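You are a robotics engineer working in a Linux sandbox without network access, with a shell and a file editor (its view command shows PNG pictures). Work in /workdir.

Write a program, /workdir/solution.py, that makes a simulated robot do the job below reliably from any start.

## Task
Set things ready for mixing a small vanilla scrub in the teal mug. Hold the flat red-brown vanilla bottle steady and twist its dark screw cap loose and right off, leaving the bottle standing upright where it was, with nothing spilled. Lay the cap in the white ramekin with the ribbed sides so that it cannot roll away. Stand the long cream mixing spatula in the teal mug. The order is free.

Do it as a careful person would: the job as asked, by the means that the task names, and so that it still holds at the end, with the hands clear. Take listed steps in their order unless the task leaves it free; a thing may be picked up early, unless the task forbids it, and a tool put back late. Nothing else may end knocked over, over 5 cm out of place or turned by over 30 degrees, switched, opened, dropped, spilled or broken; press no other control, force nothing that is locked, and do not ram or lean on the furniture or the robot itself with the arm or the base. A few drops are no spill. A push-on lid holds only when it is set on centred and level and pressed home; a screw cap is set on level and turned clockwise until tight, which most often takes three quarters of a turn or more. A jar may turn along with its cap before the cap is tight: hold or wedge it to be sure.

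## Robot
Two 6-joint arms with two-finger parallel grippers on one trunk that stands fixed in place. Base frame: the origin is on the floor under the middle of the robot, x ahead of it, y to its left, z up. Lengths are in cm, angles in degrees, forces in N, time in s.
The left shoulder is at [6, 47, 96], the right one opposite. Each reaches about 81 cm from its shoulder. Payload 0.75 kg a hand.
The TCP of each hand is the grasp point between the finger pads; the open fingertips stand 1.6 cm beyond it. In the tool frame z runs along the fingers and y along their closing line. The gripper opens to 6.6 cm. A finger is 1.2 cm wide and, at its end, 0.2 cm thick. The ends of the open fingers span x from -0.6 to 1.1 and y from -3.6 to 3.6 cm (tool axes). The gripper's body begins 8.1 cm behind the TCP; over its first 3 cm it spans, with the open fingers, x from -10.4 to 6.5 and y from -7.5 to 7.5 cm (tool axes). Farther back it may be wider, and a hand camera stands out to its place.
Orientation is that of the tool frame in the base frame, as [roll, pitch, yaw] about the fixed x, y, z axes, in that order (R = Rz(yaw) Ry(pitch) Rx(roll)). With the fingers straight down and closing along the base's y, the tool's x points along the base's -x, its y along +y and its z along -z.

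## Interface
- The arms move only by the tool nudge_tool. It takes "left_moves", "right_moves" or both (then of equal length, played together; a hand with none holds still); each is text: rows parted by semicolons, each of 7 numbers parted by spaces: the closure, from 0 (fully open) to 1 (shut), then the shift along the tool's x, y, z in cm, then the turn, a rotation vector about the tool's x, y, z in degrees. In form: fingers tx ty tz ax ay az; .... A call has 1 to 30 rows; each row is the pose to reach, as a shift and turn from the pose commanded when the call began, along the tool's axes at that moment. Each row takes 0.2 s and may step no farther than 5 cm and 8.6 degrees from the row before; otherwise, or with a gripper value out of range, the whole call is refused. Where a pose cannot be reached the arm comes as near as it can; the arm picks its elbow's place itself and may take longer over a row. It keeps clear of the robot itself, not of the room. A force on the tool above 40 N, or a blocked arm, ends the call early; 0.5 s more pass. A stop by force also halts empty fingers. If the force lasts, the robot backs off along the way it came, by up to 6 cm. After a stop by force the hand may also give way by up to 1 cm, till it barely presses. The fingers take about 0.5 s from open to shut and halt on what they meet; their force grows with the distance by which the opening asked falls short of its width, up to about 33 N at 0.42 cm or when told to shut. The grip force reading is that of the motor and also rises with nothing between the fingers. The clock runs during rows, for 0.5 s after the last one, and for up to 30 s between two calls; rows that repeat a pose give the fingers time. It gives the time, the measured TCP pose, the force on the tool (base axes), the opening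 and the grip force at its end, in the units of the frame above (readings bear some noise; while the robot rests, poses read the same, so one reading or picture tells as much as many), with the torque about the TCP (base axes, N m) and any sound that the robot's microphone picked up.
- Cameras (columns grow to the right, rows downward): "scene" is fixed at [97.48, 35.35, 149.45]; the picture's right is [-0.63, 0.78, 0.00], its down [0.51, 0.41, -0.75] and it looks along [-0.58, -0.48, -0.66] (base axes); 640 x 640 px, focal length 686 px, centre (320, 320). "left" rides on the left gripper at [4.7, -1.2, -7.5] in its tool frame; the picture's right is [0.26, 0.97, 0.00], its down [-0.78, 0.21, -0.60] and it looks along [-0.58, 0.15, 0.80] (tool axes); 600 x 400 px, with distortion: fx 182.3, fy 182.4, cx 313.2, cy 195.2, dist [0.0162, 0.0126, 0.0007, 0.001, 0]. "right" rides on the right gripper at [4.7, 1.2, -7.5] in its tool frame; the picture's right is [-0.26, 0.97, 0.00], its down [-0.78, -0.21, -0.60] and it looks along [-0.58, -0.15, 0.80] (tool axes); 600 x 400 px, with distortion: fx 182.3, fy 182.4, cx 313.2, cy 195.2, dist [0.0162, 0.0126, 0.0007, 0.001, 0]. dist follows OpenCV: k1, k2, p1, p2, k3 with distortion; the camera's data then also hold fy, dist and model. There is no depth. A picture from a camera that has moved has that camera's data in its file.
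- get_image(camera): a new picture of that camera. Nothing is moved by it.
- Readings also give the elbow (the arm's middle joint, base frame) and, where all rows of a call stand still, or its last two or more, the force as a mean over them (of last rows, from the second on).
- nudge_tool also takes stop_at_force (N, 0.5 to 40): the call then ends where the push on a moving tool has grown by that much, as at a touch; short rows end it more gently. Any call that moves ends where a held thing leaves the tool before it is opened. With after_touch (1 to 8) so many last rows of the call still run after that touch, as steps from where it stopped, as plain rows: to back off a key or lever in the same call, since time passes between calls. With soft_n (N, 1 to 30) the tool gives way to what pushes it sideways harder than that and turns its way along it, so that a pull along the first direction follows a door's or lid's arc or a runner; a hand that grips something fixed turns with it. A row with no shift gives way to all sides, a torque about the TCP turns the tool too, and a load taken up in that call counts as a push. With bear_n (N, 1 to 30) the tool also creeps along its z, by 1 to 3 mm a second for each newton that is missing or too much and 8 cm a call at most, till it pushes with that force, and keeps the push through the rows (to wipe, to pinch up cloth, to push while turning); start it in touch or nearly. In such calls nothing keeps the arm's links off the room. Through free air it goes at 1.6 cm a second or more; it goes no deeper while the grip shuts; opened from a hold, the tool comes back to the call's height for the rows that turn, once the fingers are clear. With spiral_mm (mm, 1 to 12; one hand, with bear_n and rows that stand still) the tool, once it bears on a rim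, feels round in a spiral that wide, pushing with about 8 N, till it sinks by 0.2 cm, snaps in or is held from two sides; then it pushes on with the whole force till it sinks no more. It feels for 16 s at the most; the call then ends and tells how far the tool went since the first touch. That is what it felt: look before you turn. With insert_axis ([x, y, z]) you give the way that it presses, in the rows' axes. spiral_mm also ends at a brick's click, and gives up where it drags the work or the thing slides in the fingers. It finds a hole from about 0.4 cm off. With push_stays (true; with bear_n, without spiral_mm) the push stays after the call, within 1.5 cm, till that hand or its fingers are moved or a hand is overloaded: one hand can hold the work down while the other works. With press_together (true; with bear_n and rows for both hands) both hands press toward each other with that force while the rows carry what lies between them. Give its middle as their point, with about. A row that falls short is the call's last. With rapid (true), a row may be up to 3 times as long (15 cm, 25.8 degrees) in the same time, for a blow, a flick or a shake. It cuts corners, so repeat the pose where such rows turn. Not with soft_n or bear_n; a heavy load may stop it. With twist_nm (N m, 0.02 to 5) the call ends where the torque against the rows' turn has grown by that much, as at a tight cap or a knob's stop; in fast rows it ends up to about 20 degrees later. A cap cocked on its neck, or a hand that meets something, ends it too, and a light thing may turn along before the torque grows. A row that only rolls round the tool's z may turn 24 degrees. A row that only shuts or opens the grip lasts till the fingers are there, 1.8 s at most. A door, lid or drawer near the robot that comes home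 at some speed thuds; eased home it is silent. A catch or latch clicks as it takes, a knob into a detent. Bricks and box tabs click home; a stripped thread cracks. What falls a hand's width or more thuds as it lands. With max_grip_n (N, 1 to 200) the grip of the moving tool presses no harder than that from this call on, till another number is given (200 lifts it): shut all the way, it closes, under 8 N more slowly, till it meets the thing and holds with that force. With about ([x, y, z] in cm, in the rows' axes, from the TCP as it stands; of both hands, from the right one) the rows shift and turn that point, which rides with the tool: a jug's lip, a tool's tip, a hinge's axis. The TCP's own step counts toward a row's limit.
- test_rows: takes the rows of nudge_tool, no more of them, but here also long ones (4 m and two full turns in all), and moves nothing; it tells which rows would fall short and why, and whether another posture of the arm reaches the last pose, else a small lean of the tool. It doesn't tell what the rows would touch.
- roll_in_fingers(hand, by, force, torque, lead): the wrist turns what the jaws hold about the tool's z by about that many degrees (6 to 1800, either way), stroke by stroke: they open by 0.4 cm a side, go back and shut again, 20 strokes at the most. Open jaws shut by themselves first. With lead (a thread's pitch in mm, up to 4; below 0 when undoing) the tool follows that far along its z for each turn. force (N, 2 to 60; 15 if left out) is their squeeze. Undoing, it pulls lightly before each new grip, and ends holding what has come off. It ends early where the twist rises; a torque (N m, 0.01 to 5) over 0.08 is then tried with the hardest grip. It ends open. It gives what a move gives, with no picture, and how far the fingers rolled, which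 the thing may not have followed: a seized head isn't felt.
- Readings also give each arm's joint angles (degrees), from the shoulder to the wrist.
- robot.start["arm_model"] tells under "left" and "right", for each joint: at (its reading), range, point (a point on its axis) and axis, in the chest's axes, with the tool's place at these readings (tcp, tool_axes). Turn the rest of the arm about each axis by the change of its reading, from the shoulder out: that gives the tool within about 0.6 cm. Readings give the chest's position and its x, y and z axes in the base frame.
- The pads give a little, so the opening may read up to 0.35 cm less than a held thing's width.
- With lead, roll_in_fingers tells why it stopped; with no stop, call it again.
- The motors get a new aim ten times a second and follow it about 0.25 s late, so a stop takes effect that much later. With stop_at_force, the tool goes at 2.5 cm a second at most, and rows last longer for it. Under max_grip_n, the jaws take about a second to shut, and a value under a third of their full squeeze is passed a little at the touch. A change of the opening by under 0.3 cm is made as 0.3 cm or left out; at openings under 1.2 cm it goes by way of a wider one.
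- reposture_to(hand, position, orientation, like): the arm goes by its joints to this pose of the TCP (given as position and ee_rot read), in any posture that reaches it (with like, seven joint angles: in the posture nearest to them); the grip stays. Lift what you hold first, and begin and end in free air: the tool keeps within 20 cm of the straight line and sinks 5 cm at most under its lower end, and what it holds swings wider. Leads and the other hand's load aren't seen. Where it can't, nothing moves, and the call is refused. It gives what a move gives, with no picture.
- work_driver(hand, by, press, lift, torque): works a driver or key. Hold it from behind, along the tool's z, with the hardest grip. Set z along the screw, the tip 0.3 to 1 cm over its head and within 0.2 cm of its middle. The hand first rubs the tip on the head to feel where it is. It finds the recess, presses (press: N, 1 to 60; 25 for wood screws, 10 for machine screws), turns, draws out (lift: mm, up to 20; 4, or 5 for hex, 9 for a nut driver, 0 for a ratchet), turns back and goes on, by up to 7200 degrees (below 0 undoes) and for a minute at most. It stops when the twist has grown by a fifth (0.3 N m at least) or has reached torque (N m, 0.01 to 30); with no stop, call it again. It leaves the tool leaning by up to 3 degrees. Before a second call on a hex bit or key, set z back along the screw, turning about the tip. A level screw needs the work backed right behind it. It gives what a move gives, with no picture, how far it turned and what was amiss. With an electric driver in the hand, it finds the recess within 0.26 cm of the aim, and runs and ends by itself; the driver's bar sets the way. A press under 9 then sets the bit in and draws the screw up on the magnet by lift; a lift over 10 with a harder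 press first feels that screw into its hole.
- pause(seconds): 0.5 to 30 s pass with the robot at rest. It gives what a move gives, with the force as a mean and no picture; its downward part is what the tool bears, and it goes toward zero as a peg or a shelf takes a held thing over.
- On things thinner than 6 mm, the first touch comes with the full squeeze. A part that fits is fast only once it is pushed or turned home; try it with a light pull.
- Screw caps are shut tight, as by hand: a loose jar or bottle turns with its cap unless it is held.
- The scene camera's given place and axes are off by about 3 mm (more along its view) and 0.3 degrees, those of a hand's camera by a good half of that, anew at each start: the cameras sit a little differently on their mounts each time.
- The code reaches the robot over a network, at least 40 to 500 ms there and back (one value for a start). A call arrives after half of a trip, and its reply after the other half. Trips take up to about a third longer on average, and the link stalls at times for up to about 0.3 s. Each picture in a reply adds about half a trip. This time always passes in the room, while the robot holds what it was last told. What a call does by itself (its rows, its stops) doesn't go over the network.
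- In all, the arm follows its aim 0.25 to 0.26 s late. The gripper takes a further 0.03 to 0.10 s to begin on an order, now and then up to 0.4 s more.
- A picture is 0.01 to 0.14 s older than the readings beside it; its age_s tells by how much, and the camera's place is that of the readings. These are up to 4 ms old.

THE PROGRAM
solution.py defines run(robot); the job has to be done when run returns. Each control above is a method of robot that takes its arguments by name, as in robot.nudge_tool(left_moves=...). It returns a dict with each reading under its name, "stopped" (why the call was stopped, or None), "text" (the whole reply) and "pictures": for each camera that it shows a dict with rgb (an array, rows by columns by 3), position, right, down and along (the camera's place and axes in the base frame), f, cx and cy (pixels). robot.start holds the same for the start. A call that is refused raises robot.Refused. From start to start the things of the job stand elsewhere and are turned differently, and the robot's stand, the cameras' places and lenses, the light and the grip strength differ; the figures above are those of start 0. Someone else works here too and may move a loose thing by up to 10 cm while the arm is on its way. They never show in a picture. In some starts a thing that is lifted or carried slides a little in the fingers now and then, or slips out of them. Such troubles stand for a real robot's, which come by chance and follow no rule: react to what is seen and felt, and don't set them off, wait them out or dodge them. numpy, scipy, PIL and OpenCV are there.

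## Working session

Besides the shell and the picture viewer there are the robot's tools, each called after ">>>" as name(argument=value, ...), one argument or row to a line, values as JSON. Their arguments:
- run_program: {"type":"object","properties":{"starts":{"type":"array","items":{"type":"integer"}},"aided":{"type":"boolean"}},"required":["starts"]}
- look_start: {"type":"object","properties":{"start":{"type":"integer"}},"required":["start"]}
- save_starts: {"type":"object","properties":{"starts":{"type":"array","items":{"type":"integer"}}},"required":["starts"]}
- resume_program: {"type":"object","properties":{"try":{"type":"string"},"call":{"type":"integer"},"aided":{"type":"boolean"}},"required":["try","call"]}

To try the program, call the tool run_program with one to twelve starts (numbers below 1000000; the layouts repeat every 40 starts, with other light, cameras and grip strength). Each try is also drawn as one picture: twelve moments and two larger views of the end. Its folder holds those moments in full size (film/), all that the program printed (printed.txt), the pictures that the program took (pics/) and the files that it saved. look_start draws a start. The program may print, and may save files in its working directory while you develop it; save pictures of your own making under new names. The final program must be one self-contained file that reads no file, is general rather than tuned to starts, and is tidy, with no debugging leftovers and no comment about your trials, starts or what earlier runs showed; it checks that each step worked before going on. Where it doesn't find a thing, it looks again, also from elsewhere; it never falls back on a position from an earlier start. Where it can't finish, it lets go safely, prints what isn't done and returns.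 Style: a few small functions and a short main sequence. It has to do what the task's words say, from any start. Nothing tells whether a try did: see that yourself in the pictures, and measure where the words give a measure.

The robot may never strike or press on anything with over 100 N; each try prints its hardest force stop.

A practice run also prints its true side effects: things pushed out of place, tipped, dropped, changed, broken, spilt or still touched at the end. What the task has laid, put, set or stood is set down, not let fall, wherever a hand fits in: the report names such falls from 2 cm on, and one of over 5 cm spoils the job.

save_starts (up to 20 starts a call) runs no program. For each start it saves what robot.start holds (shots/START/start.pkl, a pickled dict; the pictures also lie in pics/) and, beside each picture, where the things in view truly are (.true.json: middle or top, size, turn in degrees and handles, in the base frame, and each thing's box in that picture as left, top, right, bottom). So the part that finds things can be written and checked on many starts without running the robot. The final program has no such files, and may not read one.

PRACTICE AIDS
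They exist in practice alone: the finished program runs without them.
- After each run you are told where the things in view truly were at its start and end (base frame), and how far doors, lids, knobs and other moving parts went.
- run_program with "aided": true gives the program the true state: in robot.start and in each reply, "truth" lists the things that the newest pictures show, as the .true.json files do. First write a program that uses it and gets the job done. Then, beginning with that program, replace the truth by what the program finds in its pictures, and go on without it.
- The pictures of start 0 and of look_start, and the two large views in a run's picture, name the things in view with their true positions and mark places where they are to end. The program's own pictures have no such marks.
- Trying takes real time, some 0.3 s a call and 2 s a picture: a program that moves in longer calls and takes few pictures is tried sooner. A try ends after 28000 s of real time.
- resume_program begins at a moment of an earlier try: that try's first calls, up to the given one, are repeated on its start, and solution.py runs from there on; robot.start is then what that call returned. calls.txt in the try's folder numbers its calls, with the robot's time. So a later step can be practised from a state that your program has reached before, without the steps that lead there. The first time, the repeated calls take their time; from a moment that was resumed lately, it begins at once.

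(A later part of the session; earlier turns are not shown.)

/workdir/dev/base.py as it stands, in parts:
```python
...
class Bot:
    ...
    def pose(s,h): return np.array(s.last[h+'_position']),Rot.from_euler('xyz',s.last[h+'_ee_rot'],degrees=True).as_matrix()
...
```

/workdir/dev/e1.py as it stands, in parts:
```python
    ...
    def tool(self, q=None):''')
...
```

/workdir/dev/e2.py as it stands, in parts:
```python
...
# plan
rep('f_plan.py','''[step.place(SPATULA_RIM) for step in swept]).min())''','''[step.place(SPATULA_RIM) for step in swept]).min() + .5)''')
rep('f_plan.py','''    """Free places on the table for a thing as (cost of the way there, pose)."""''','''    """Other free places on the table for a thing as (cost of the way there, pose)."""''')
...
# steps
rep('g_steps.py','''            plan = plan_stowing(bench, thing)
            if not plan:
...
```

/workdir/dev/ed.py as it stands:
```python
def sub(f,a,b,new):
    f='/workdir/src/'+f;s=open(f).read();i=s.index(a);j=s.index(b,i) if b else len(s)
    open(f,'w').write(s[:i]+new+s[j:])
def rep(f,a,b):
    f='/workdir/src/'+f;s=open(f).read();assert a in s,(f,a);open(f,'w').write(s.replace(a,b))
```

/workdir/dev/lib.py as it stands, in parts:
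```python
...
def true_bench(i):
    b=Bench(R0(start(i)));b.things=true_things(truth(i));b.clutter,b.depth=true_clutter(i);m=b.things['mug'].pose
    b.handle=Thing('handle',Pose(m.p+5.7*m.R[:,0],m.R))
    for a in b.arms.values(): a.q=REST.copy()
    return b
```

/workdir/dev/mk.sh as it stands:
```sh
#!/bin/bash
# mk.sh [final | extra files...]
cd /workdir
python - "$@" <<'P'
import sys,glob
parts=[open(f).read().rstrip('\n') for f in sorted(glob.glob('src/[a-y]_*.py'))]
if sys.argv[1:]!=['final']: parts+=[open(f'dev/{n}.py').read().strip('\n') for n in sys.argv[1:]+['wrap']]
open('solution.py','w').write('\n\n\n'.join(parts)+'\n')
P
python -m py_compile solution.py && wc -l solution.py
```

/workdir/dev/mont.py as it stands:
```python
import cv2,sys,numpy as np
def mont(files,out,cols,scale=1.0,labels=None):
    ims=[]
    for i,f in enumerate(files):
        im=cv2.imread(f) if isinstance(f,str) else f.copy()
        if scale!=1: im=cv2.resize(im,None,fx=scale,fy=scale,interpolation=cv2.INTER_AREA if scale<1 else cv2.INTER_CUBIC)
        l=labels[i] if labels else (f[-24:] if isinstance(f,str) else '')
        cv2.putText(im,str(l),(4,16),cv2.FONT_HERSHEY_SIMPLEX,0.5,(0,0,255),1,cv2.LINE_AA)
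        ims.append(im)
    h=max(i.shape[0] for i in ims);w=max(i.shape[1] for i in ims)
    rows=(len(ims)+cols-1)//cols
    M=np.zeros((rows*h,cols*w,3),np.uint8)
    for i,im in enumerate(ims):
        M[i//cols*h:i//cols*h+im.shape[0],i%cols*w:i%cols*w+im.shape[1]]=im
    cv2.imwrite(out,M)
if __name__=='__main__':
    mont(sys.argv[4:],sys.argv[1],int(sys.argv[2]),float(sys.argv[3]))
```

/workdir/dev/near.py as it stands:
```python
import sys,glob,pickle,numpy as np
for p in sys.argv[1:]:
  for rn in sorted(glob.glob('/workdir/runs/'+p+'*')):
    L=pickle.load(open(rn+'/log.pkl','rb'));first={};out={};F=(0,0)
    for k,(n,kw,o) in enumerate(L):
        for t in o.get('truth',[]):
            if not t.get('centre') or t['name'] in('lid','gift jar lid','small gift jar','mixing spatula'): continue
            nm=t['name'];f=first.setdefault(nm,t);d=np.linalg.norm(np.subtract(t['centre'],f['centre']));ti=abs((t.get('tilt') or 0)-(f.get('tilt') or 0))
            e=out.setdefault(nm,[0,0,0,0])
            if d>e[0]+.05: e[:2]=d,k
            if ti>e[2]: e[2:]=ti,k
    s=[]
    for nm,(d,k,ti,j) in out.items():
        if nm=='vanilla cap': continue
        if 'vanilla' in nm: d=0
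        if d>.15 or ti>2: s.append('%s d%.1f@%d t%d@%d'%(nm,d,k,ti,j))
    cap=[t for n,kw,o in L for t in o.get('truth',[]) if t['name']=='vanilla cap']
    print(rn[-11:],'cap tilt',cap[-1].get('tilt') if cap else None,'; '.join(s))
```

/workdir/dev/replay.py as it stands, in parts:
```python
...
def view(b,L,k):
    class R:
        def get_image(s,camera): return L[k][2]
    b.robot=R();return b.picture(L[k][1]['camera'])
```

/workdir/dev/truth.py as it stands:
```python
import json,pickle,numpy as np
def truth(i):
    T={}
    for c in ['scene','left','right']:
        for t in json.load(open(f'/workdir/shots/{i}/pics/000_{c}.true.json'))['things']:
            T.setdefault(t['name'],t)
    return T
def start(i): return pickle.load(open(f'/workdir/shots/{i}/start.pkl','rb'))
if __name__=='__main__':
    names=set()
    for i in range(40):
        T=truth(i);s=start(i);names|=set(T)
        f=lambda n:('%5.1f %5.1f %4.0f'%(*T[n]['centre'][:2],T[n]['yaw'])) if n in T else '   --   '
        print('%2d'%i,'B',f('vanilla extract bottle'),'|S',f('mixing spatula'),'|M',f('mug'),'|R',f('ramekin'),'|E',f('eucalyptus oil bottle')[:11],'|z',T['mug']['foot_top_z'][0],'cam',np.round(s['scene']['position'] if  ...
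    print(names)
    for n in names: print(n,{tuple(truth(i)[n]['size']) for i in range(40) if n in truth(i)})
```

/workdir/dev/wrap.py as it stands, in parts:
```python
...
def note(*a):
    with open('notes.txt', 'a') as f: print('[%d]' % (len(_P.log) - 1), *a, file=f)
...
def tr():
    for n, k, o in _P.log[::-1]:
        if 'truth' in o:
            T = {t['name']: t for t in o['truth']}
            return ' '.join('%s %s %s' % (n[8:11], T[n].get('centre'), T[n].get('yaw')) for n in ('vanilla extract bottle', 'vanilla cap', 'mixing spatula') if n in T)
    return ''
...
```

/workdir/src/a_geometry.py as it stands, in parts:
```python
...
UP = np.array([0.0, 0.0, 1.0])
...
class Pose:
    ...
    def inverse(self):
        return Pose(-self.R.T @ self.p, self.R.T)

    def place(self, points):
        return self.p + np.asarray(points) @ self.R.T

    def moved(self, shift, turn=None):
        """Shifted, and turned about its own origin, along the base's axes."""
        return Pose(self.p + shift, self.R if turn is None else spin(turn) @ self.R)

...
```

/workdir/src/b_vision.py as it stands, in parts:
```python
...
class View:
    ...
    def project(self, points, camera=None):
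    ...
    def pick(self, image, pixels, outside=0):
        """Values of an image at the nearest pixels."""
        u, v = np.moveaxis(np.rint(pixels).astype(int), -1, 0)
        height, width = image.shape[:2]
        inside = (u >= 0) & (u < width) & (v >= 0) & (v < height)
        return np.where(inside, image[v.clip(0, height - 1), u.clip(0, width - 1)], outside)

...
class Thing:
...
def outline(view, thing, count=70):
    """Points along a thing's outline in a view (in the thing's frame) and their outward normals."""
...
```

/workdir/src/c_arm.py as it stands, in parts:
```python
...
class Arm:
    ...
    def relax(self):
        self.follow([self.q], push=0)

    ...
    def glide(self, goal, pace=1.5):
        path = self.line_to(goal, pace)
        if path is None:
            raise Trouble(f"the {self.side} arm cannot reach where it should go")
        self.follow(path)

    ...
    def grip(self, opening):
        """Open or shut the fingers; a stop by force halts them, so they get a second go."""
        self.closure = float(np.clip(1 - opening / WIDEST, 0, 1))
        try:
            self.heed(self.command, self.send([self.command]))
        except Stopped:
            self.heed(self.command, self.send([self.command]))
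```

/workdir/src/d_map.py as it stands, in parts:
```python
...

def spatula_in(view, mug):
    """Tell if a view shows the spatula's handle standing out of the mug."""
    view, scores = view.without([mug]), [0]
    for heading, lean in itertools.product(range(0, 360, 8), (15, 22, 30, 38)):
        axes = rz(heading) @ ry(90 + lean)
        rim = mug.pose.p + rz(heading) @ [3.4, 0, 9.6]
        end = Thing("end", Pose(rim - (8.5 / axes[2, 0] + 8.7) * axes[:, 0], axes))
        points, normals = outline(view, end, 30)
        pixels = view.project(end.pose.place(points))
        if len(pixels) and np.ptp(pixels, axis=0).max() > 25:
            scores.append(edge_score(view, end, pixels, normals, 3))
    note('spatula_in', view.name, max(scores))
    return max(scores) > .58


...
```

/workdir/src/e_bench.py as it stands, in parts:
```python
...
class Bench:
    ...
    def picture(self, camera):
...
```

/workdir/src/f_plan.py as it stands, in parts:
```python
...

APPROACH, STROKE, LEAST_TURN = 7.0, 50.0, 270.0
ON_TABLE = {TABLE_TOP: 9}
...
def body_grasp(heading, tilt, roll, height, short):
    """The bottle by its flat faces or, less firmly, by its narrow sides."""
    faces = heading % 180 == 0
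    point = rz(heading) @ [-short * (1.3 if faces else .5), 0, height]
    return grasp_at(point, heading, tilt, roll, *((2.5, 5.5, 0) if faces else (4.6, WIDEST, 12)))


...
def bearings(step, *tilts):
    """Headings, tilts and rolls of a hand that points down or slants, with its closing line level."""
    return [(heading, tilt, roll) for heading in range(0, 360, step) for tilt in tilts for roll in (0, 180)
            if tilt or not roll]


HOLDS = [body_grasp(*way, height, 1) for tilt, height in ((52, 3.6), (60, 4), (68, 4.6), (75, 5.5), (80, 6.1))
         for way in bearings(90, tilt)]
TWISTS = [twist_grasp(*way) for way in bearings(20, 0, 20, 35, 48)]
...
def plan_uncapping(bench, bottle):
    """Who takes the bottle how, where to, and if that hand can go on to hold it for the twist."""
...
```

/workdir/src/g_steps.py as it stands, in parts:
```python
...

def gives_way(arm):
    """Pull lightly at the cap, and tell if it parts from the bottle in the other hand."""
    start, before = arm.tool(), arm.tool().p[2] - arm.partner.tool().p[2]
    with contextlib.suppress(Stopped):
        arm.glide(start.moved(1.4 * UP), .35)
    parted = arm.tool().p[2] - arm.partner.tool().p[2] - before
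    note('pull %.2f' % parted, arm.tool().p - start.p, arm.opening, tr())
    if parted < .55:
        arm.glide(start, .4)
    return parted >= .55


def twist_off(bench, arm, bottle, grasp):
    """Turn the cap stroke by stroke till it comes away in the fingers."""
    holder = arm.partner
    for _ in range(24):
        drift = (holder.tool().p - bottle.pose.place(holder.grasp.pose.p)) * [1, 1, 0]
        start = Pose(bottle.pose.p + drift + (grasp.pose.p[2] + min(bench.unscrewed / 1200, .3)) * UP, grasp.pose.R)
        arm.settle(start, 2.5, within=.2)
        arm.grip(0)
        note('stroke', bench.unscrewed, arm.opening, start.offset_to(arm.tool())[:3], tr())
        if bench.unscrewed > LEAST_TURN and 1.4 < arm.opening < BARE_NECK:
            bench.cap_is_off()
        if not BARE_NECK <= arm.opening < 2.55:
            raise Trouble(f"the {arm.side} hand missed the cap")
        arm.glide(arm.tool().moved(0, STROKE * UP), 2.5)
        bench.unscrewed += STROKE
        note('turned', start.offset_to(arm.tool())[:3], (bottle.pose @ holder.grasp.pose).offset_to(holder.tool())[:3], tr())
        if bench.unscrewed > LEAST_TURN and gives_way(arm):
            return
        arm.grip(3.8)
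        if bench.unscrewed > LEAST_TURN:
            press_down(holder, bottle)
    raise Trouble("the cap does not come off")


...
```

View /workdir/dev/z.png

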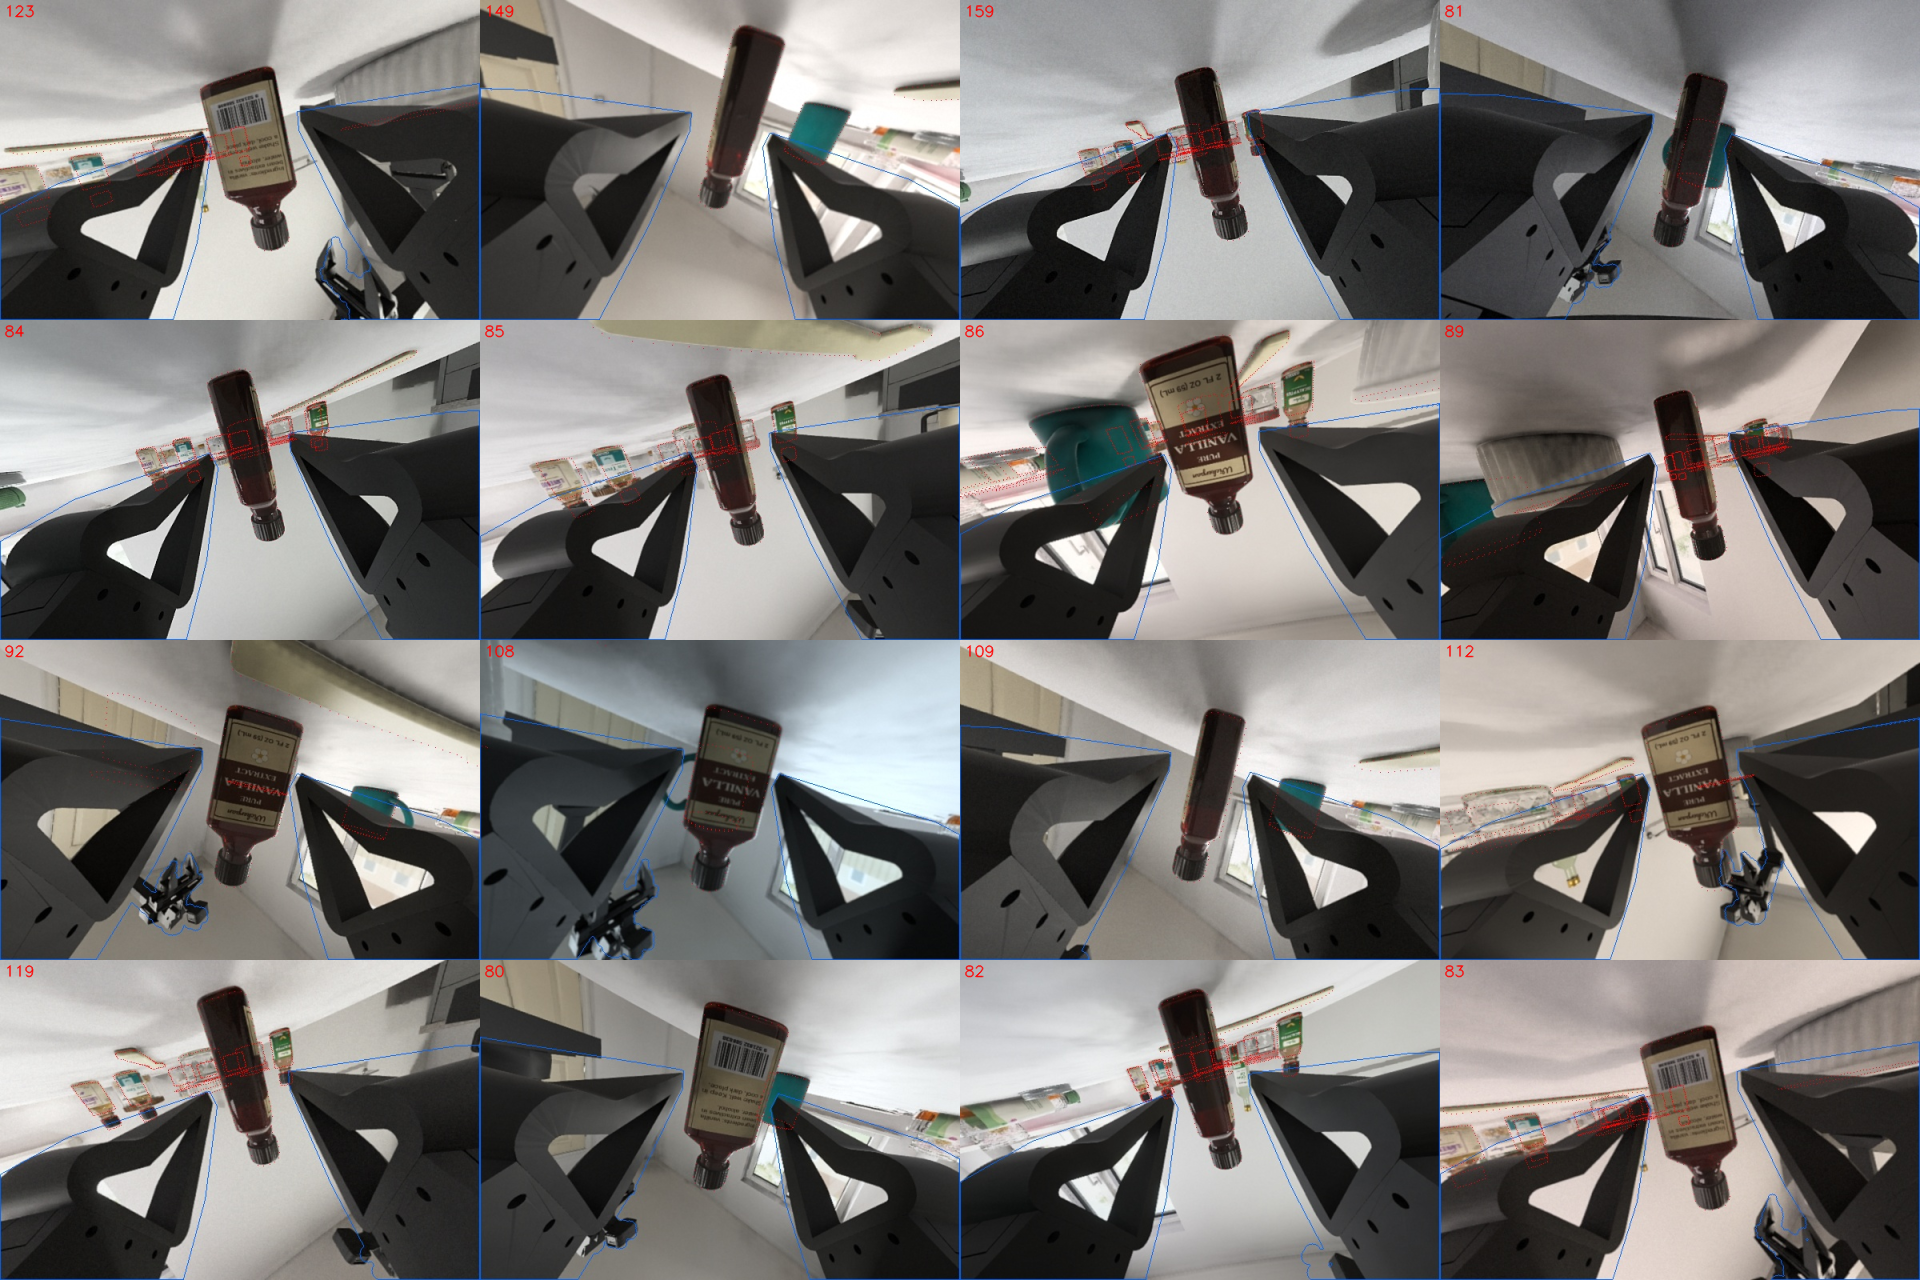

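```bash
cd /workdir/dev; cat p1.py; cat > t5.py <<'E'
from lib import *
import lib
lib.note=lambda *a:None
import collections
o=[]
for i in range(int(sys.argv[1]),40,2):
    b=true_bench(i);T=b.things
    h,g,site,ready=plan_uncapping(b,T['bottle'])
    if not ready:
        T['bottle'].pose=site;h,g,site,ready=plan_uncapping(b,T['bottle'])
    o.append((i,ready,'under' if g.pose.R[2,0]<0 else 'ABOVE'))
print(o)
E
python t5.py 0 & python t5.py 1; wait; cd ../runs; grep -v -E "missing\?|swing|look |stroke|turned|check |find " 029_start149/notes.txt | cut -c1-200; grep -E "stow |cap_in" 029_start84/notes.txt; cd ../dev; python near.py 029
```

```text
from lib import *
import lib
tilt=lambda g:np.degrees(np.arccos(-g.pose.R[2,2]))
for i in (map(int,sys.argv[1:]) if len(sys.argv)>1 else range(40)):
    b=true_bench(i);T=b.things;t=time.time();out=[]
    lib.note=lambda *a:out.append(a[0])
    try:
        h,g,site,ready=plan_uncapping(b,T['bottle']);out.append('%s w%.1f t%.0f %s %s'%(h.side[0],g.width,tilt(g),T['bottle'].pose.offset_to(site)[[0,1,5]].round().astype(int).tolist(),ready))
        if ready:
            c0,p=reach(b,h,T['bottle'],g,site);hb=h.balls(p[-1],g.width)
            c,(a,tg,path)=twister(picks(b,T['bottle'],TWISTS,on_table(*site.p[:2])),h,hb)
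            out.append('hold %.0f q3 %.0f q5 %.0f | twist %.0f t%.0f q3 %.0f q5 %.0f gap %.1f'%(c0,p[:,2].min(),abs(p[:,4]).min(),c,tilt(tg),path[:,2].min(),abs(path[:,4]).min(),apart(a.balls(path,4.5),hb)))
            cap=Thing('cap',site);out.append('cap %.0f'%stowing(b,a,cap,Pose(-9*UP,np.eye(3))@tg.pose)[0])
    except Trouble as e: pass
    print(i,*out,'| %.0fs'%(time.time()-t),flush=True)
[(0, True, 'under'), (2, True, 'under'), (4, True, 'under'), (6, True, 'under'), (8, True, 'under'), (10, True, 'under'), (12, True, 'under'), (14, True, 'under'), (16, True, 'under'), (18, True, 'under'), (20, True, 'under'), (22, True, 'under'), (24, True, 'under'), (26, True, 'under'), (28, True, 'under'), (30, True, 'under'), (32, True, 'under'), (34, True, 'under'), (36, True, 'under'), (38, True, 'under')]
[(1, True, 'under'), (3, True, 'under'), (5, True, 'under'), (7, True, 'under'), (9, True, 'under'), (11, True, 'under'), (13, True, 'under'), (15, True, 'under'), (17, True, 'under'), (19, True, 'under'), (21, True, 'under'), (23, True, 'under'), (25, True, 'under'), (27, True, 'under'), (29, True, 'under'), (31, True, 'under'), (33, True, 'under'), (35, True, 'under'), (37, True, 'under'), (39, True, 'under')]
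[29] doubtful []
[29] plan_uncapping 167.7 ('right', 4.6, np.float64(25.0), array([  5.,  -0., -30.]), False)
[39] at [ 0.05  0.03 -0.09  0.12  0.32 -0.45]
[40] took capped 4.54 [ 0.17  0.18 -0.06  0.51  0.01 -0.39] ext [48.5, -6.3, 81.1] 131.0 cap [48.4, -6.4, 85.8] 131.0 pat [60.1, 3.8, 76.2] -71.0
[40] TROUBLE no way to carry the bottle
[45] set [ 0.03  0.14 -0.05  0.36 -0.16 -0.01] 4.54 ext [48.5, -6.2, 81.1] 131.0 cap [48.5, -6.2, 85.8] 131.0 pat [60.1, 3.8, 76.2] -71.0
[48] let_go [3.21 5.95 5.68 6.64 8.86]
[78] doubtful []
[78] plan_uncapping 163.8 ('right', 4.6, np.float64(25.0), array([  5.,  -1., -30.]), False)
[87] at [ 0.06  0.03  0.03 -0.22  0.12 -0.04]
[88] took capped 4.56 [ 0.3   0.15  0.08  0.43 -0.24 -0.46] ext [48.8, -6.2, 81.1] 131.0 cap [48.8, -6.3, 85.8] 131.0 pat [60.1, 3.8, 76.2] -71.0
[94] set [ 0.09  0.19  0.12  0.17 -0.12  0.05] 4.56 ext [53.8, -6.9, 81.1] 102.0 cap [53.8, -6.9, 85.8] 102.0 pat [60.1, 3.8, 76.2] -71.0
[97] let_go [2.62 4.77 4.84 5.82 7.62]
[100] plan_uncapping 52.3 ('left', 2.5, np.float64(75.0), array([0., 0., 0.]), True)
[111] at [-0.07  0.01 -0.04  0.17 -0.37 -0.08]
[112] took capped 2.46 [-0.05 -0.04 -0.08  0.21 -0.26 -0.17] ext [53.8, -6.9, 81.1] 102.0 cap [53.8, -6.9, 85.8] 102.0 pat [60.1, 3.8, 76.2] -71.0
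[145] pull 0.16 [-0.19 -0.28  0.41] 2.22 ext [53.7, -7.4, 81.4] 101.0 cap [53.7, -7.3, 86.4] 41.0 pat [60.1, 3.8, 76.2] -71.0
[152] pull 0.11 [-0.42 -0.28  0.12] 2.22 ext [53.7, -7.4, 81.2] 101.0 cap [53.7, -7.4, 86.3] 92.0 pat [60.1, 3.8, 76.2] -71.0
[159] pull 1.23 [-0.14  0.06  1.21] 2.22 ext [53.9, -7.2, 81.1] 102.0 cap [53.7, -7.1, 87.3] 143.0 pat [60.1, 3.8, 76.2] -71.0
[165] let_go [1.1  3.03 3.19 4.06 5.77]
[169] put_in 16.6 inf None
[180] stow [ 0.03 -0.02 -0.02  0.13  0.05 -0.19] ext [53.9, -7.1, 81.1] 102.0 cap [40.1, -0.9, 78.3] -76.0 pat [60.1, 3.8, 76.2] -71.0
[182] let_go [1.81 3.28 3.71 4.77 8.39]
[188] cap_in right 0.08091658
[197] at [ 0.06 -0.09 -0.   -0.12 -0.41 -0.02]
[198] took bottle 4.56 [ 0.2   0.01  0.08  0.3  -0.6   0.12] ext [54.0, -7.2, 81.1] 101.0 cap [40.3, -0.7, 77.5] -71.0 pat [60.1, 3.8, 76.2] -71.0
[204] set [ 0.17  0.27  0.05  0.57 -0.43  0.02] 4.56 ext [48.7, -6.2, 81.1] 133.0 cap [40.3, -0.7, 77.5] -71.0 pat [60.1, 3.8, 76.2] -71.0
[207] let_go [2.44 4.55 4.61 5.64 7.53]
[210] plan_stowing inf spatula None
[210] plan_stowing 92.6 spatula ('left', np.float64(-5.0), np.float64(20.0), (np.float64(18.0), np.float64(0.0)), array([-3., -3., 89.]))
[210] plan_stowing 216.4 spatula ('left', np.float64(-4.0), np.float64(20.0), (np.float64(35.0), np.float64(0.0)), array([ -3.,  -7., -30.]))
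[210] plan_stowing inf spatula None
[210] plan_stowing 115.6 spatula ('left', np.float64(-5.0), np.float64(20.0), (np.float64(18.0), np.float64(0.0)), array([ -3.,   5., 118.]))
[210] plan_stowing inf spatula None
[210] plan_stowing 92.6 spatula ('left', np.float64(-5.0), np.float64(20.0), (np.float64(18.0), np.float64(0.0)), array([-3., -3., 89.]))
[210] plan_stowing 107.0 spatula ('left', np.float64(-5.0), np.float64(20.0), (np.float64(18.0), np.float64(0.0)), array([-3., -7., 59.]))
[210] plan_making_way 112.56428334259512 177.42070041042336 [-3.95 -4.81  0.    0.    0.    0.  ]
[223] at [ 0.03  0.01  0.05  0.1   0.07 -0.02]
[224] took bottle 4.56 [ 0.05 -0.    0.06 -0.08 -0.13 -0.17] ext [48.8, -6.2, 81.1] 132.0 cap [40.3, -0.7, 77.5] -71.0 pat [60.1, 3.8, 76.2] -71.0
[230] set [ 0.16  0.15  0.08  0.27 -0.26 -0.13] 4.56 ext [44.8, -10.7, 81.1] 133.0 cap [40.3, -0.7, 77.5] -71.0 pat [60.1, 3.8, 76.2] -71.0
[233] let_go [2.51 4.55 4.66 5.7  7.54]
[236] plan_stowing 91.7 spatula ('left', np.float64(-5.0), np.float64(20.0), (np.float64(18.0), np.float64(0.0)), array([-3., -3., 89.]))
[250] touch 0.6 -0.38830297242439826 [-28.0, 21.4, 6.3]
[251] touch 1 -0.4565514023437913 [-19.3, 15.4, 10.6]
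[253] touch 0.6 -0.2858698776892794 [15.8, -9.4, 12.4]
[253] at [ 0.07  0.01 -0.46  0.03 -0.12 -0.19]
[254] took spatula 1.14 [-0.07 -0.2  -0.39 -0.12 -0.12 -0.26] ext [44.8, -10.7, 81.1] 133.0 cap [40.3, -0.7, 77.5] -71.0 pat [61.1, 4.4, 76.2] -54.0
[258] hanging [-6.  0.] 0.01 [ 961. 5312.  114.] [ 851. 5494.  165.]
[258] put_in inf 66.6 [56.   -3.   76.28]
[259] STOPPED nudge_tool stopped in row 3 (left hand): the force on the tool passed its limit at 40 N (the readings are from after the stop); the commanded pose is now the measured one
[259] TROUBLE the left arm was stopped: stopped in row 3 (left hand): the force on the tool passed its limit at 40 N (the readings are from after the stop); the commanded pose is now the measured one
[278] doubtful []
[281] hanging [54.  0.] 0.19 [  0. 480.   0.] [  0. 965.   0.]
[281] put_in inf 134.7 [56.    9.   76.28]
[287] set [ 0.22  0.12 -0.2  -0.02 -0.42  0.42] 1.14 ext [44.8, -10.7, 81.1] 133.0 cap [40.3, -0.7, 77.5] -71.0 pat [56.9, 9.3, 76.6] 62.0
[290] let_go [0.85 1.71 2.33 3.73 5.25]
[293] plan_stowing 22.1 spatula ('right', np.float64(-8.0), np.float64(30.0), None, None)
[306] touch 0.6 0.024301144335140634 [-21.2, -24.2, 9.8]
[306] at [ 0.25  0.13  0.02  0.62 -0.25 -0.2 ]
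[307] took spatula 1.34 [ 0.4   0.05  0.01  0.54 -0.29 -0.38] ext [44.8, -10.7, 81.1] 133.0 cap [40.3, -0.7, 77.5] -71.0 pat [57.2, 9.2, 76.3] 64.0
[311] hanging [0. 0.] 0.00 [1350.   43. 1665.] [1350.   43. 1665.]
[311] put_in 0.0 inf None
[317] hanging [0. 0.] 0.00 [1299.  -29. 1651.] [1299.  -29. 1651.]
[326] stow [ 0.    0.06  0.05 -0.23 -0.39  0.11] ext [44.8, -10.7, 81.1] 133.0 cap [40.3, -0.7, 77.5] -71.0 pat [73.2, -20.7, 85.3] 38.0
[328] let_go [1.32 2.42 2.96 3.12 6.64]
[335] spatula_in right 0.19343033
[335] spatula_in scene 0.90024143
[346] at [ 0.13 -0.03  0.07  0.07 -0.3  -0.47]
[347] took bottle 4.56 [ 0.14  0.07 -0.01  0.13 -0.22 -0.27] ext [44.9, -10.7, 81.1] 133.0 cap [40.3, -0.7, 77.5] -71.0 pat [73.0, -20.5, 83.8] 42.0
[352] set [-0.1   0.17 -0.03  0.33 -0.    0.19] 4.56 ext [48.4, -6.2, 81.1] 133.0 cap [40.3, -0.7, 77.5] -71.0 pat [73.0, -20.5, 83.8] 42.0
[355] let_go [2.6  4.62 4.75 5.81 7.63]
[359] cpu 152
[148] stow [ 0.14  0.06  0.04 -0.03  0.07  0.05] ext [53.0, 9.3, 81.1] -107.0 cap [38.6, 7.5, 78.3] 40.0 pat [48.8, 23.2, 76.2] -143.0
[156] cap_in left 0.12577337
[245] stow [-0.06 -0.02 -0.27  0.25  0.11 -0.08] ext [58.9, 14.1, 81.1] -105.0 pat [60.2, -6.8, 85.0] -38.0
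29_start123 cap tilt 0 vanilla extract bottle d0.0@66 t4@70
29_start149 cap tilt 0 
29_start159 cap tilt 0 tea tree oil bottle d0.3@268 t0@0
029_start81 cap tilt 0 ramekin d0.2@127 t0@0
029_start84 cap tilt 0 
029_start85 cap tilt 0 
029_start86 cap tilt 0 
029_start89 cap tilt 121 vanilla extract bottle d0.0@153 t123@180; ramekin d2.5@270 t4@174
029_start92 cap tilt 0 
```

```bash
cd /workdir/dev; cat > e3.py <<'E'
from ed import *
rep('f_plan.py','APPROACH, STROKE, LEAST_TURN = 7.0, 50.0, 270.0','APPROACH, STROKE, LEAST_TURN = 7.0, 50.0, 360.0')
rep('f_plan.py','''HOLDS = [body_grasp(*way, height, 1) for tilt, height in ((52, 3.6), (60, 4), (68, 4.6), (75, 5.5), (80, 6.1))
         for way in bearings(90, tilt)]''','''HOLDS = [body_grasp(heading, tilt, 0, height, 1) for heading in range(0, 360, 90)
         for tilt, height in ((52, 3.6), (60, 4), (68, 4.6), (75, 5.5), (80, 6.1))]''')
rep('d_map.py','def spatula_in(','''def foot_height(view, bottle):
    """How far above its supposed place the dark bottle's foot is, seen from low down against the pale table."""
    points, heights = outline(view, bottle)[0], np.arange(-.8, 3, .05)
    line = bottle.pose.place(points[points[:, 2] < .1].mean(0) + heights[:, None] * UP)
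    pale = -view.pick(view.cues["dark"], view.project(line))
    return heights[np.argmax(pale < (pale[0] + pale.min()) / 2)]


def spatula_in(''')
sub('g_steps.py','def gives_way(arm):','def twist_off(','''def bottle_level(bench, holder):
    """The height of the held bottle's foot, wherever it has slid in the fingers."""
    bottle = Thing("bottle", holder.tool() @ holder.grasp.pose.inverse())
    return bottle.pose.p[2] + foot_height(bench.picture(holder.side), bottle)


def gives_way(bench, arm):
    """Pull lightly at the cap, and tell if it rises without the bottle; if not, stand that on the table again."""
    holder, start = arm.partner, arm.tool()
    before = start.p[2] - bottle_level(bench, holder)
    with contextlib.suppress(Stopped):
        arm.glide(start.moved(1.4 * UP), .35)
    parted = arm.tool().p[2] - bottle_level(bench, holder) - before
    note('pull %.2f' % parted, 'level %.2f' % (start.p[2] - before), arm.tool().p - start.p, arm.opening, tr())
    if parted > .55:
        return True
    for hand in (arm, holder):
        hand.relax()
    holder.grip(holder.grasp.opening)
    arm.glide(start, .4)
    holder.grip(0)
    return False


''')
rep('g_steps.py','gives_way(arm):\n            return','gives_way(bench, arm):\n            return')
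E
python e3.py; cat > early.py <<'E'
LEAST_TURN = 270.0
E
cd ..; bash dev/mk.sh early; sed -n '/^def twist_off/,/^def uncap/p' src/g_steps.py
```

```text
1786 solution.py
def twist_off(bench, arm, bottle, grasp):
    """Turn the cap stroke by stroke till it comes away in the fingers."""
    holder = arm.partner
    for _ in range(24):
        drift = (holder.tool().p - bottle.pose.place(holder.grasp.pose.p)) * [1, 1, 0]
        start = Pose(bottle.pose.p + drift + (grasp.pose.p[2] + min(bench.unscrewed / 1200, .3)) * UP, grasp.pose.R)
        arm.settle(start, 2.5, within=.2)
        arm.grip(0)
        note('stroke', bench.unscrewed, arm.opening, start.offset_to(arm.tool())[:3], tr())
        if bench.unscrewed > LEAST_TURN and 1.4 < arm.opening < BARE_NECK:
            bench.cap_is_off()
        if not BARE_NECK <= arm.opening < 2.55:
            raise Trouble(f"the {arm.side} hand missed the cap")
        arm.glide(arm.tool().moved(0, STROKE * UP), 2.5)
        bench.unscrewed += STROKE
        note('turned', start.offset_to(arm.tool())[:3], (bottle.pose @ holder.grasp.pose).offset_to(holder.tool())[:3], tr())
        if bench.unscrewed > LEAST_TURN and gives_way(bench, arm):
            return
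        arm.grip(3.8)
        if bench.unscrewed > LEAST_TURN:
            press_down(holder, bottle)
    raise Trouble("the cap does not come off")


def uncap(bench):
```

```bash
cd /workdir/dev; python - <<'E'
from ed import *
rep('g_steps.py','    holder.grip(holder.grasp.opening)\n','    holder.grip(holder.opening + .8)\n')
E
cd ..; bash dev/mk.sh early
```

```text
1786 solution.py
```

>>> run_program(
  starts=[89,129,102,104],
  aided=true,
)

```text
start 89: the program ran to its end; ended at 420 s after 258 calls; force stops 0; side effects: none; picture: runs/030_start89/film.png
truly, at the start (base frame, cm): vanilla extract bottle middle [57.1, 7.0, 81.1], turned -9.0 degrees; vanilla cap middle [57.1, 7.0, 85.8], turned -9.0 degrees; table ramekin top [42.8, 1.5, 76.8], turned 105.0 degrees; mixing spatula middle [52.1, 16.8, 76.2], turned 45.0 degrees; mug middle [52.5, -16.7, 80.7], turned 180.0 degrees; lid middle [48.8, 24.0, 83.4], turned -25.0 degrees; ramekin middle [42.8, 1.5, 78.3], turned 105.0 degrees; eucalyptus oil bottle middle [48.8, 24.0, 80.0], turned -25.0 degrees; gift jar lid middle [60.5, 18.0, 81.1], turned -45.0 degrees; gift jar lid middle [57.6, 31.5, 81.1], turned -5.0 degrees; small gift jar middle [60.5, 18.0, 78.8], turned -45.0 degrees; small gift jar middle [57.6, 31.5, 78.8], turned -5.0 degrees
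truly, at the end (base frame, cm): vanilla extract bottle middle [57.2, 6.9, 81.1], turned -8.0 degrees; vanilla cap middle [43.4, 0.4, 77.5], turned -52.0 degrees; table ramekin top [42.8, 1.5, 76.8], turned 105.0 degrees; mixing spatula middle [52.8, -15.3, 83.8], turned -40.0 degrees; mug middle [52.5, -16.7, 80.7], turned 180.0 degrees; lid middle [48.8, 24.0, 83.4], turned -25.0 degrees; eucalyptus oil bottle middle [48.8, 24.0, 80.0], turned -25.0 degrees; gift jar lid middle [60.5, 18.0, 81.1], turned -45.0 degrees; small gift jar middle [60.5, 18.0, 78.8], turned -45.0 degrees; ramekin middle [42.8, 1.5, 78.3], turned 105.0 degrees
truly, parts that move: dial turns from 0 (shut) to 355 (open) degrees: 0 at the start, 0 to 0 on the way, 0 at the end
Trouble: the bottle is no longer where it was
Done.

start 129: the program ran to its end; ended at 436 s after 261 calls; force stops 0; side effects: vanilla was pushed out of place; picture: runs/030_start129/film.png
truly, at the start (base frame, cm): vanilla extract bottle middle [57.1, 7.0, 81.1], turned -9.0 degrees; vanilla cap middle [57.1, 7.0, 85.8], turned -9.0 degrees; table ramekin top [42.8, 1.5, 76.8], turned 105.0 degrees; mixing spatula middle [52.1, 16.8, 76.2], turned 45.0 degrees; mug middle [52.5, -16.7, 80.7], turned 180.0 degrees; lid middle [48.8, 24.0, 83.4], turned -25.0 degrees; ramekin middle [42.8, 1.5, 78.3], turned 105.0 degrees; eucalyptus oil bottle middle [48.8, 24.0, 80.0], turned -25.0 degrees; gift jar lid middle [60.5, 18.0, 81.1], turned -45.0 degrees; gift jar lid middle [57.6, 31.5, 81.1], turned -5.0 degrees; small gift jar middle [60.5, 18.0, 78.8], turned -45.0 degrees; small gift jar middle [57.6, 31.5, 78.8], turned -5.0 degrees; lid middle [71.8, 13.1, 83.4], turned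 -60.0 degrees
truly, at the end (base frame, cm): vanilla extract bottle middle [42.1, 12.5, 81.3], turned 20.0 degrees; vanilla cap middle [42.0, 11.8, 85.9], turned 20.0 degrees; table ramekin top [42.8, 1.5, 76.8], turned 105.0 degrees; mixing spatula middle [51.4, 18.6, 76.2], turned 24.0 degrees; mug middle [52.5, -16.7, 80.7], turned 180.0 degrees; lid middle [48.8, 24.0, 83.4], turned -25.0 degrees; eucalyptus oil bottle middle [48.8, 24.0, 80.0], turned -25.0 degrees; gift jar lid middle [57.6, 31.5, 81.1], turned -5.0 degrees; small gift jar middle [57.6, 31.5, 78.8], turned -5.0 degrees; gift jar lid middle [60.5, 18.0, 81.1], turned -45.0 degrees; small gift jar middle [60.5, 18.0, 78.8], turned -45.0 degrees; ramekin middle [42.8, 1.5, 78.3], turned 105.0 degrees; dial middle [67.2, 42.4, 80.8], turned to 0.0 degrees (shut 0.0, open 355.0)
truly, parts that move: dial turns from 0 (shut) to 355 (open) degrees: 0 at the start, 0 to 0 on the way, 0 at the end
Trouble: the capped is no longer where it was
Trouble: cannot find the bottle
Trouble: cannot find the bottle
Trouble: cannot find the bottle
Trouble: cannot find the bottle
Trouble: cannot find the bottle
Trouble: cannot find the bottle
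Trouble: cannot find the bottle
Not done: the spatula is not in the mug; the cap is not in the ramekin

start 102: the program ran to its end; ended at 573 s after 220 calls; force stops 0; side effects: none; picture: runs/030_start102/film.png
truly, at the start (base frame, cm): vanilla extract bottle middle [62.3, 5.0, 81.1], turned -110.0 degrees; vanilla cap middle [62.3, 5.0, 85.8], turned -110.0 degrees; table ramekin top [39.7, -0.8, 76.8], turned 64.0 degrees; mixing spatula middle [49.9, 12.0, 76.2], turned 131.0 degrees; mug middle [67.0, -6.7, 80.7], turned 111.0 degrees; lid middle [55.9, 17.0, 83.4], turned -25.0 degrees; ramekin middle [39.7, -0.8, 78.3], turned 64.0 degrees; eucalyptus oil bottle middle [55.9, 17.0, 80.0], turned -25.0 degrees; gift jar lid middle [64.7, 24.4, 81.1], turned -5.0 degrees; gift jar lid middle [67.5, 11.0, 81.1], turned -45.0 degrees; small gift jar middle [64.7, 24.4, 78.8], turned -5.0 degrees; small gift jar middle [67.5, 11.0, 78.8], turned -45.0 degrees
truly, at the end (base frame, cm): vanilla extract bottle middle [62.3, 5.0, 81.1], turned -110.0 degrees; vanilla cap middle [62.3, 5.0, 85.8], turned -110.0 degrees; table ramekin top [39.7, -0.8, 76.8], turned 64.0 degrees; mixing spatula middle [49.9, 12.0, 76.2], turned 131.0 degrees; mug middle [67.0, -6.7, 80.7], turned 111.0 degrees; lid middle [55.9, 17.0, 83.4], turned -25.0 degrees; eucalyptus oil bottle middle [55.9, 17.0, 80.0], turned -25.0 degrees; gift jar lid middle [64.7, 24.4, 81.1], turned -5.0 degrees; ramekin middle [39.7, -0.8, 78.3], turned 64.0 degrees; small gift jar middle [64.7, 24.4, 78.8], turned -5.0 degrees
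truly, parts that move: dial turns from 0 (shut) to 355 (open) degrees: 0 at the start, 0 to 0 on the way, 0 at the end
Trouble: no way to hold the bottle and turn its cap
Trouble: cannot find the ramekin
Trouble: cannot find the ramekin
Trouble: cannot find the ramekin
Trouble: cannot find the ramekin
Trouble: cannot find the ramekin
Trouble: cannot find the ramekin
Trouble: cannot find the ramekin
Not done: the spatula is not in the mug; the cap is not in the ramekin

start 104: the program ran to its end; ended at 448 s after 286 calls; force stops 1, the hardest at 40 N; side effects: none; picture: runs/030_start104/film.png
truly, at the start (base frame, cm): vanilla extract bottle middle [46.1, -1.8, 81.1], turned -73.0 degrees; vanilla cap middle [46.1, -1.8, 85.8], turned -73.0 degrees; table ramekin top [39.2, 16.7, 76.8], turned 134.0 degrees; mixing spatula middle [52.1, 16.8, 76.2], turned 45.0 degrees; mug middle [57.3, -9.6, 80.7], turned 133.0 degrees; lid middle [48.8, 24.0, 83.4], turned -25.0 degrees; ramekin middle [39.2, 16.7, 78.3], turned 134.0 degrees; eucalyptus oil bottle middle [48.8, 24.0, 80.0], turned -25.0 degrees; gift jar lid middle [60.5, 18.0, 81.1], turned -45.0 degrees; gift jar lid middle [57.6, 31.5, 81.1], turned -5.0 degrees; small gift jar middle [60.5, 18.0, 78.8], turned -45.0 degrees; small gift jar middle [57.6, 31.5, 78.8], turned -5.0 degrees
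truly, at the end (base frame, cm): vanilla extract bottle middle [46.3, -1.6, 81.1], turned -72.0 degrees; vanilla cap middle [39.0, 17.6, 77.5], turned -138.0 degrees; table ramekin top [39.2, 16.7, 76.8], turned 134.0 degrees; mixing spatula middle [59.4, -9.1, 83.9], turned -115.0 degrees; mug middle [57.3, -9.6, 80.7], turned 133.0 degrees; lid middle [48.8, 24.0, 83.4], turned -25.0 degrees; eucalyptus oil bottle middle [48.8, 24.0, 80.0], turned -25.0 degrees; ramekin middle [39.2, 16.7, 78.3], turned 134.0 degrees; gift jar lid middle [57.6, 31.5, 81.1], turned -5.0 degrees; small gift jar middle [57.6, 31.5, 78.8], turned -5.0 degrees; gift jar lid middle [60.5, 18.0, 81.1], turned -45.0 degrees; small gift jar middle [60.5, 18.0, 78.8], turned -45.0 degrees
truly, parts that move: dial turns from 0 (shut) to 355 (open) degrees: 0 at the start, 0 to 0 on the way, 0 at the end
Trouble: the left arm was stopped: stopped in row 11 (left hand): the held thing left the tool; the commanded pose is now the measured one
Done.
```

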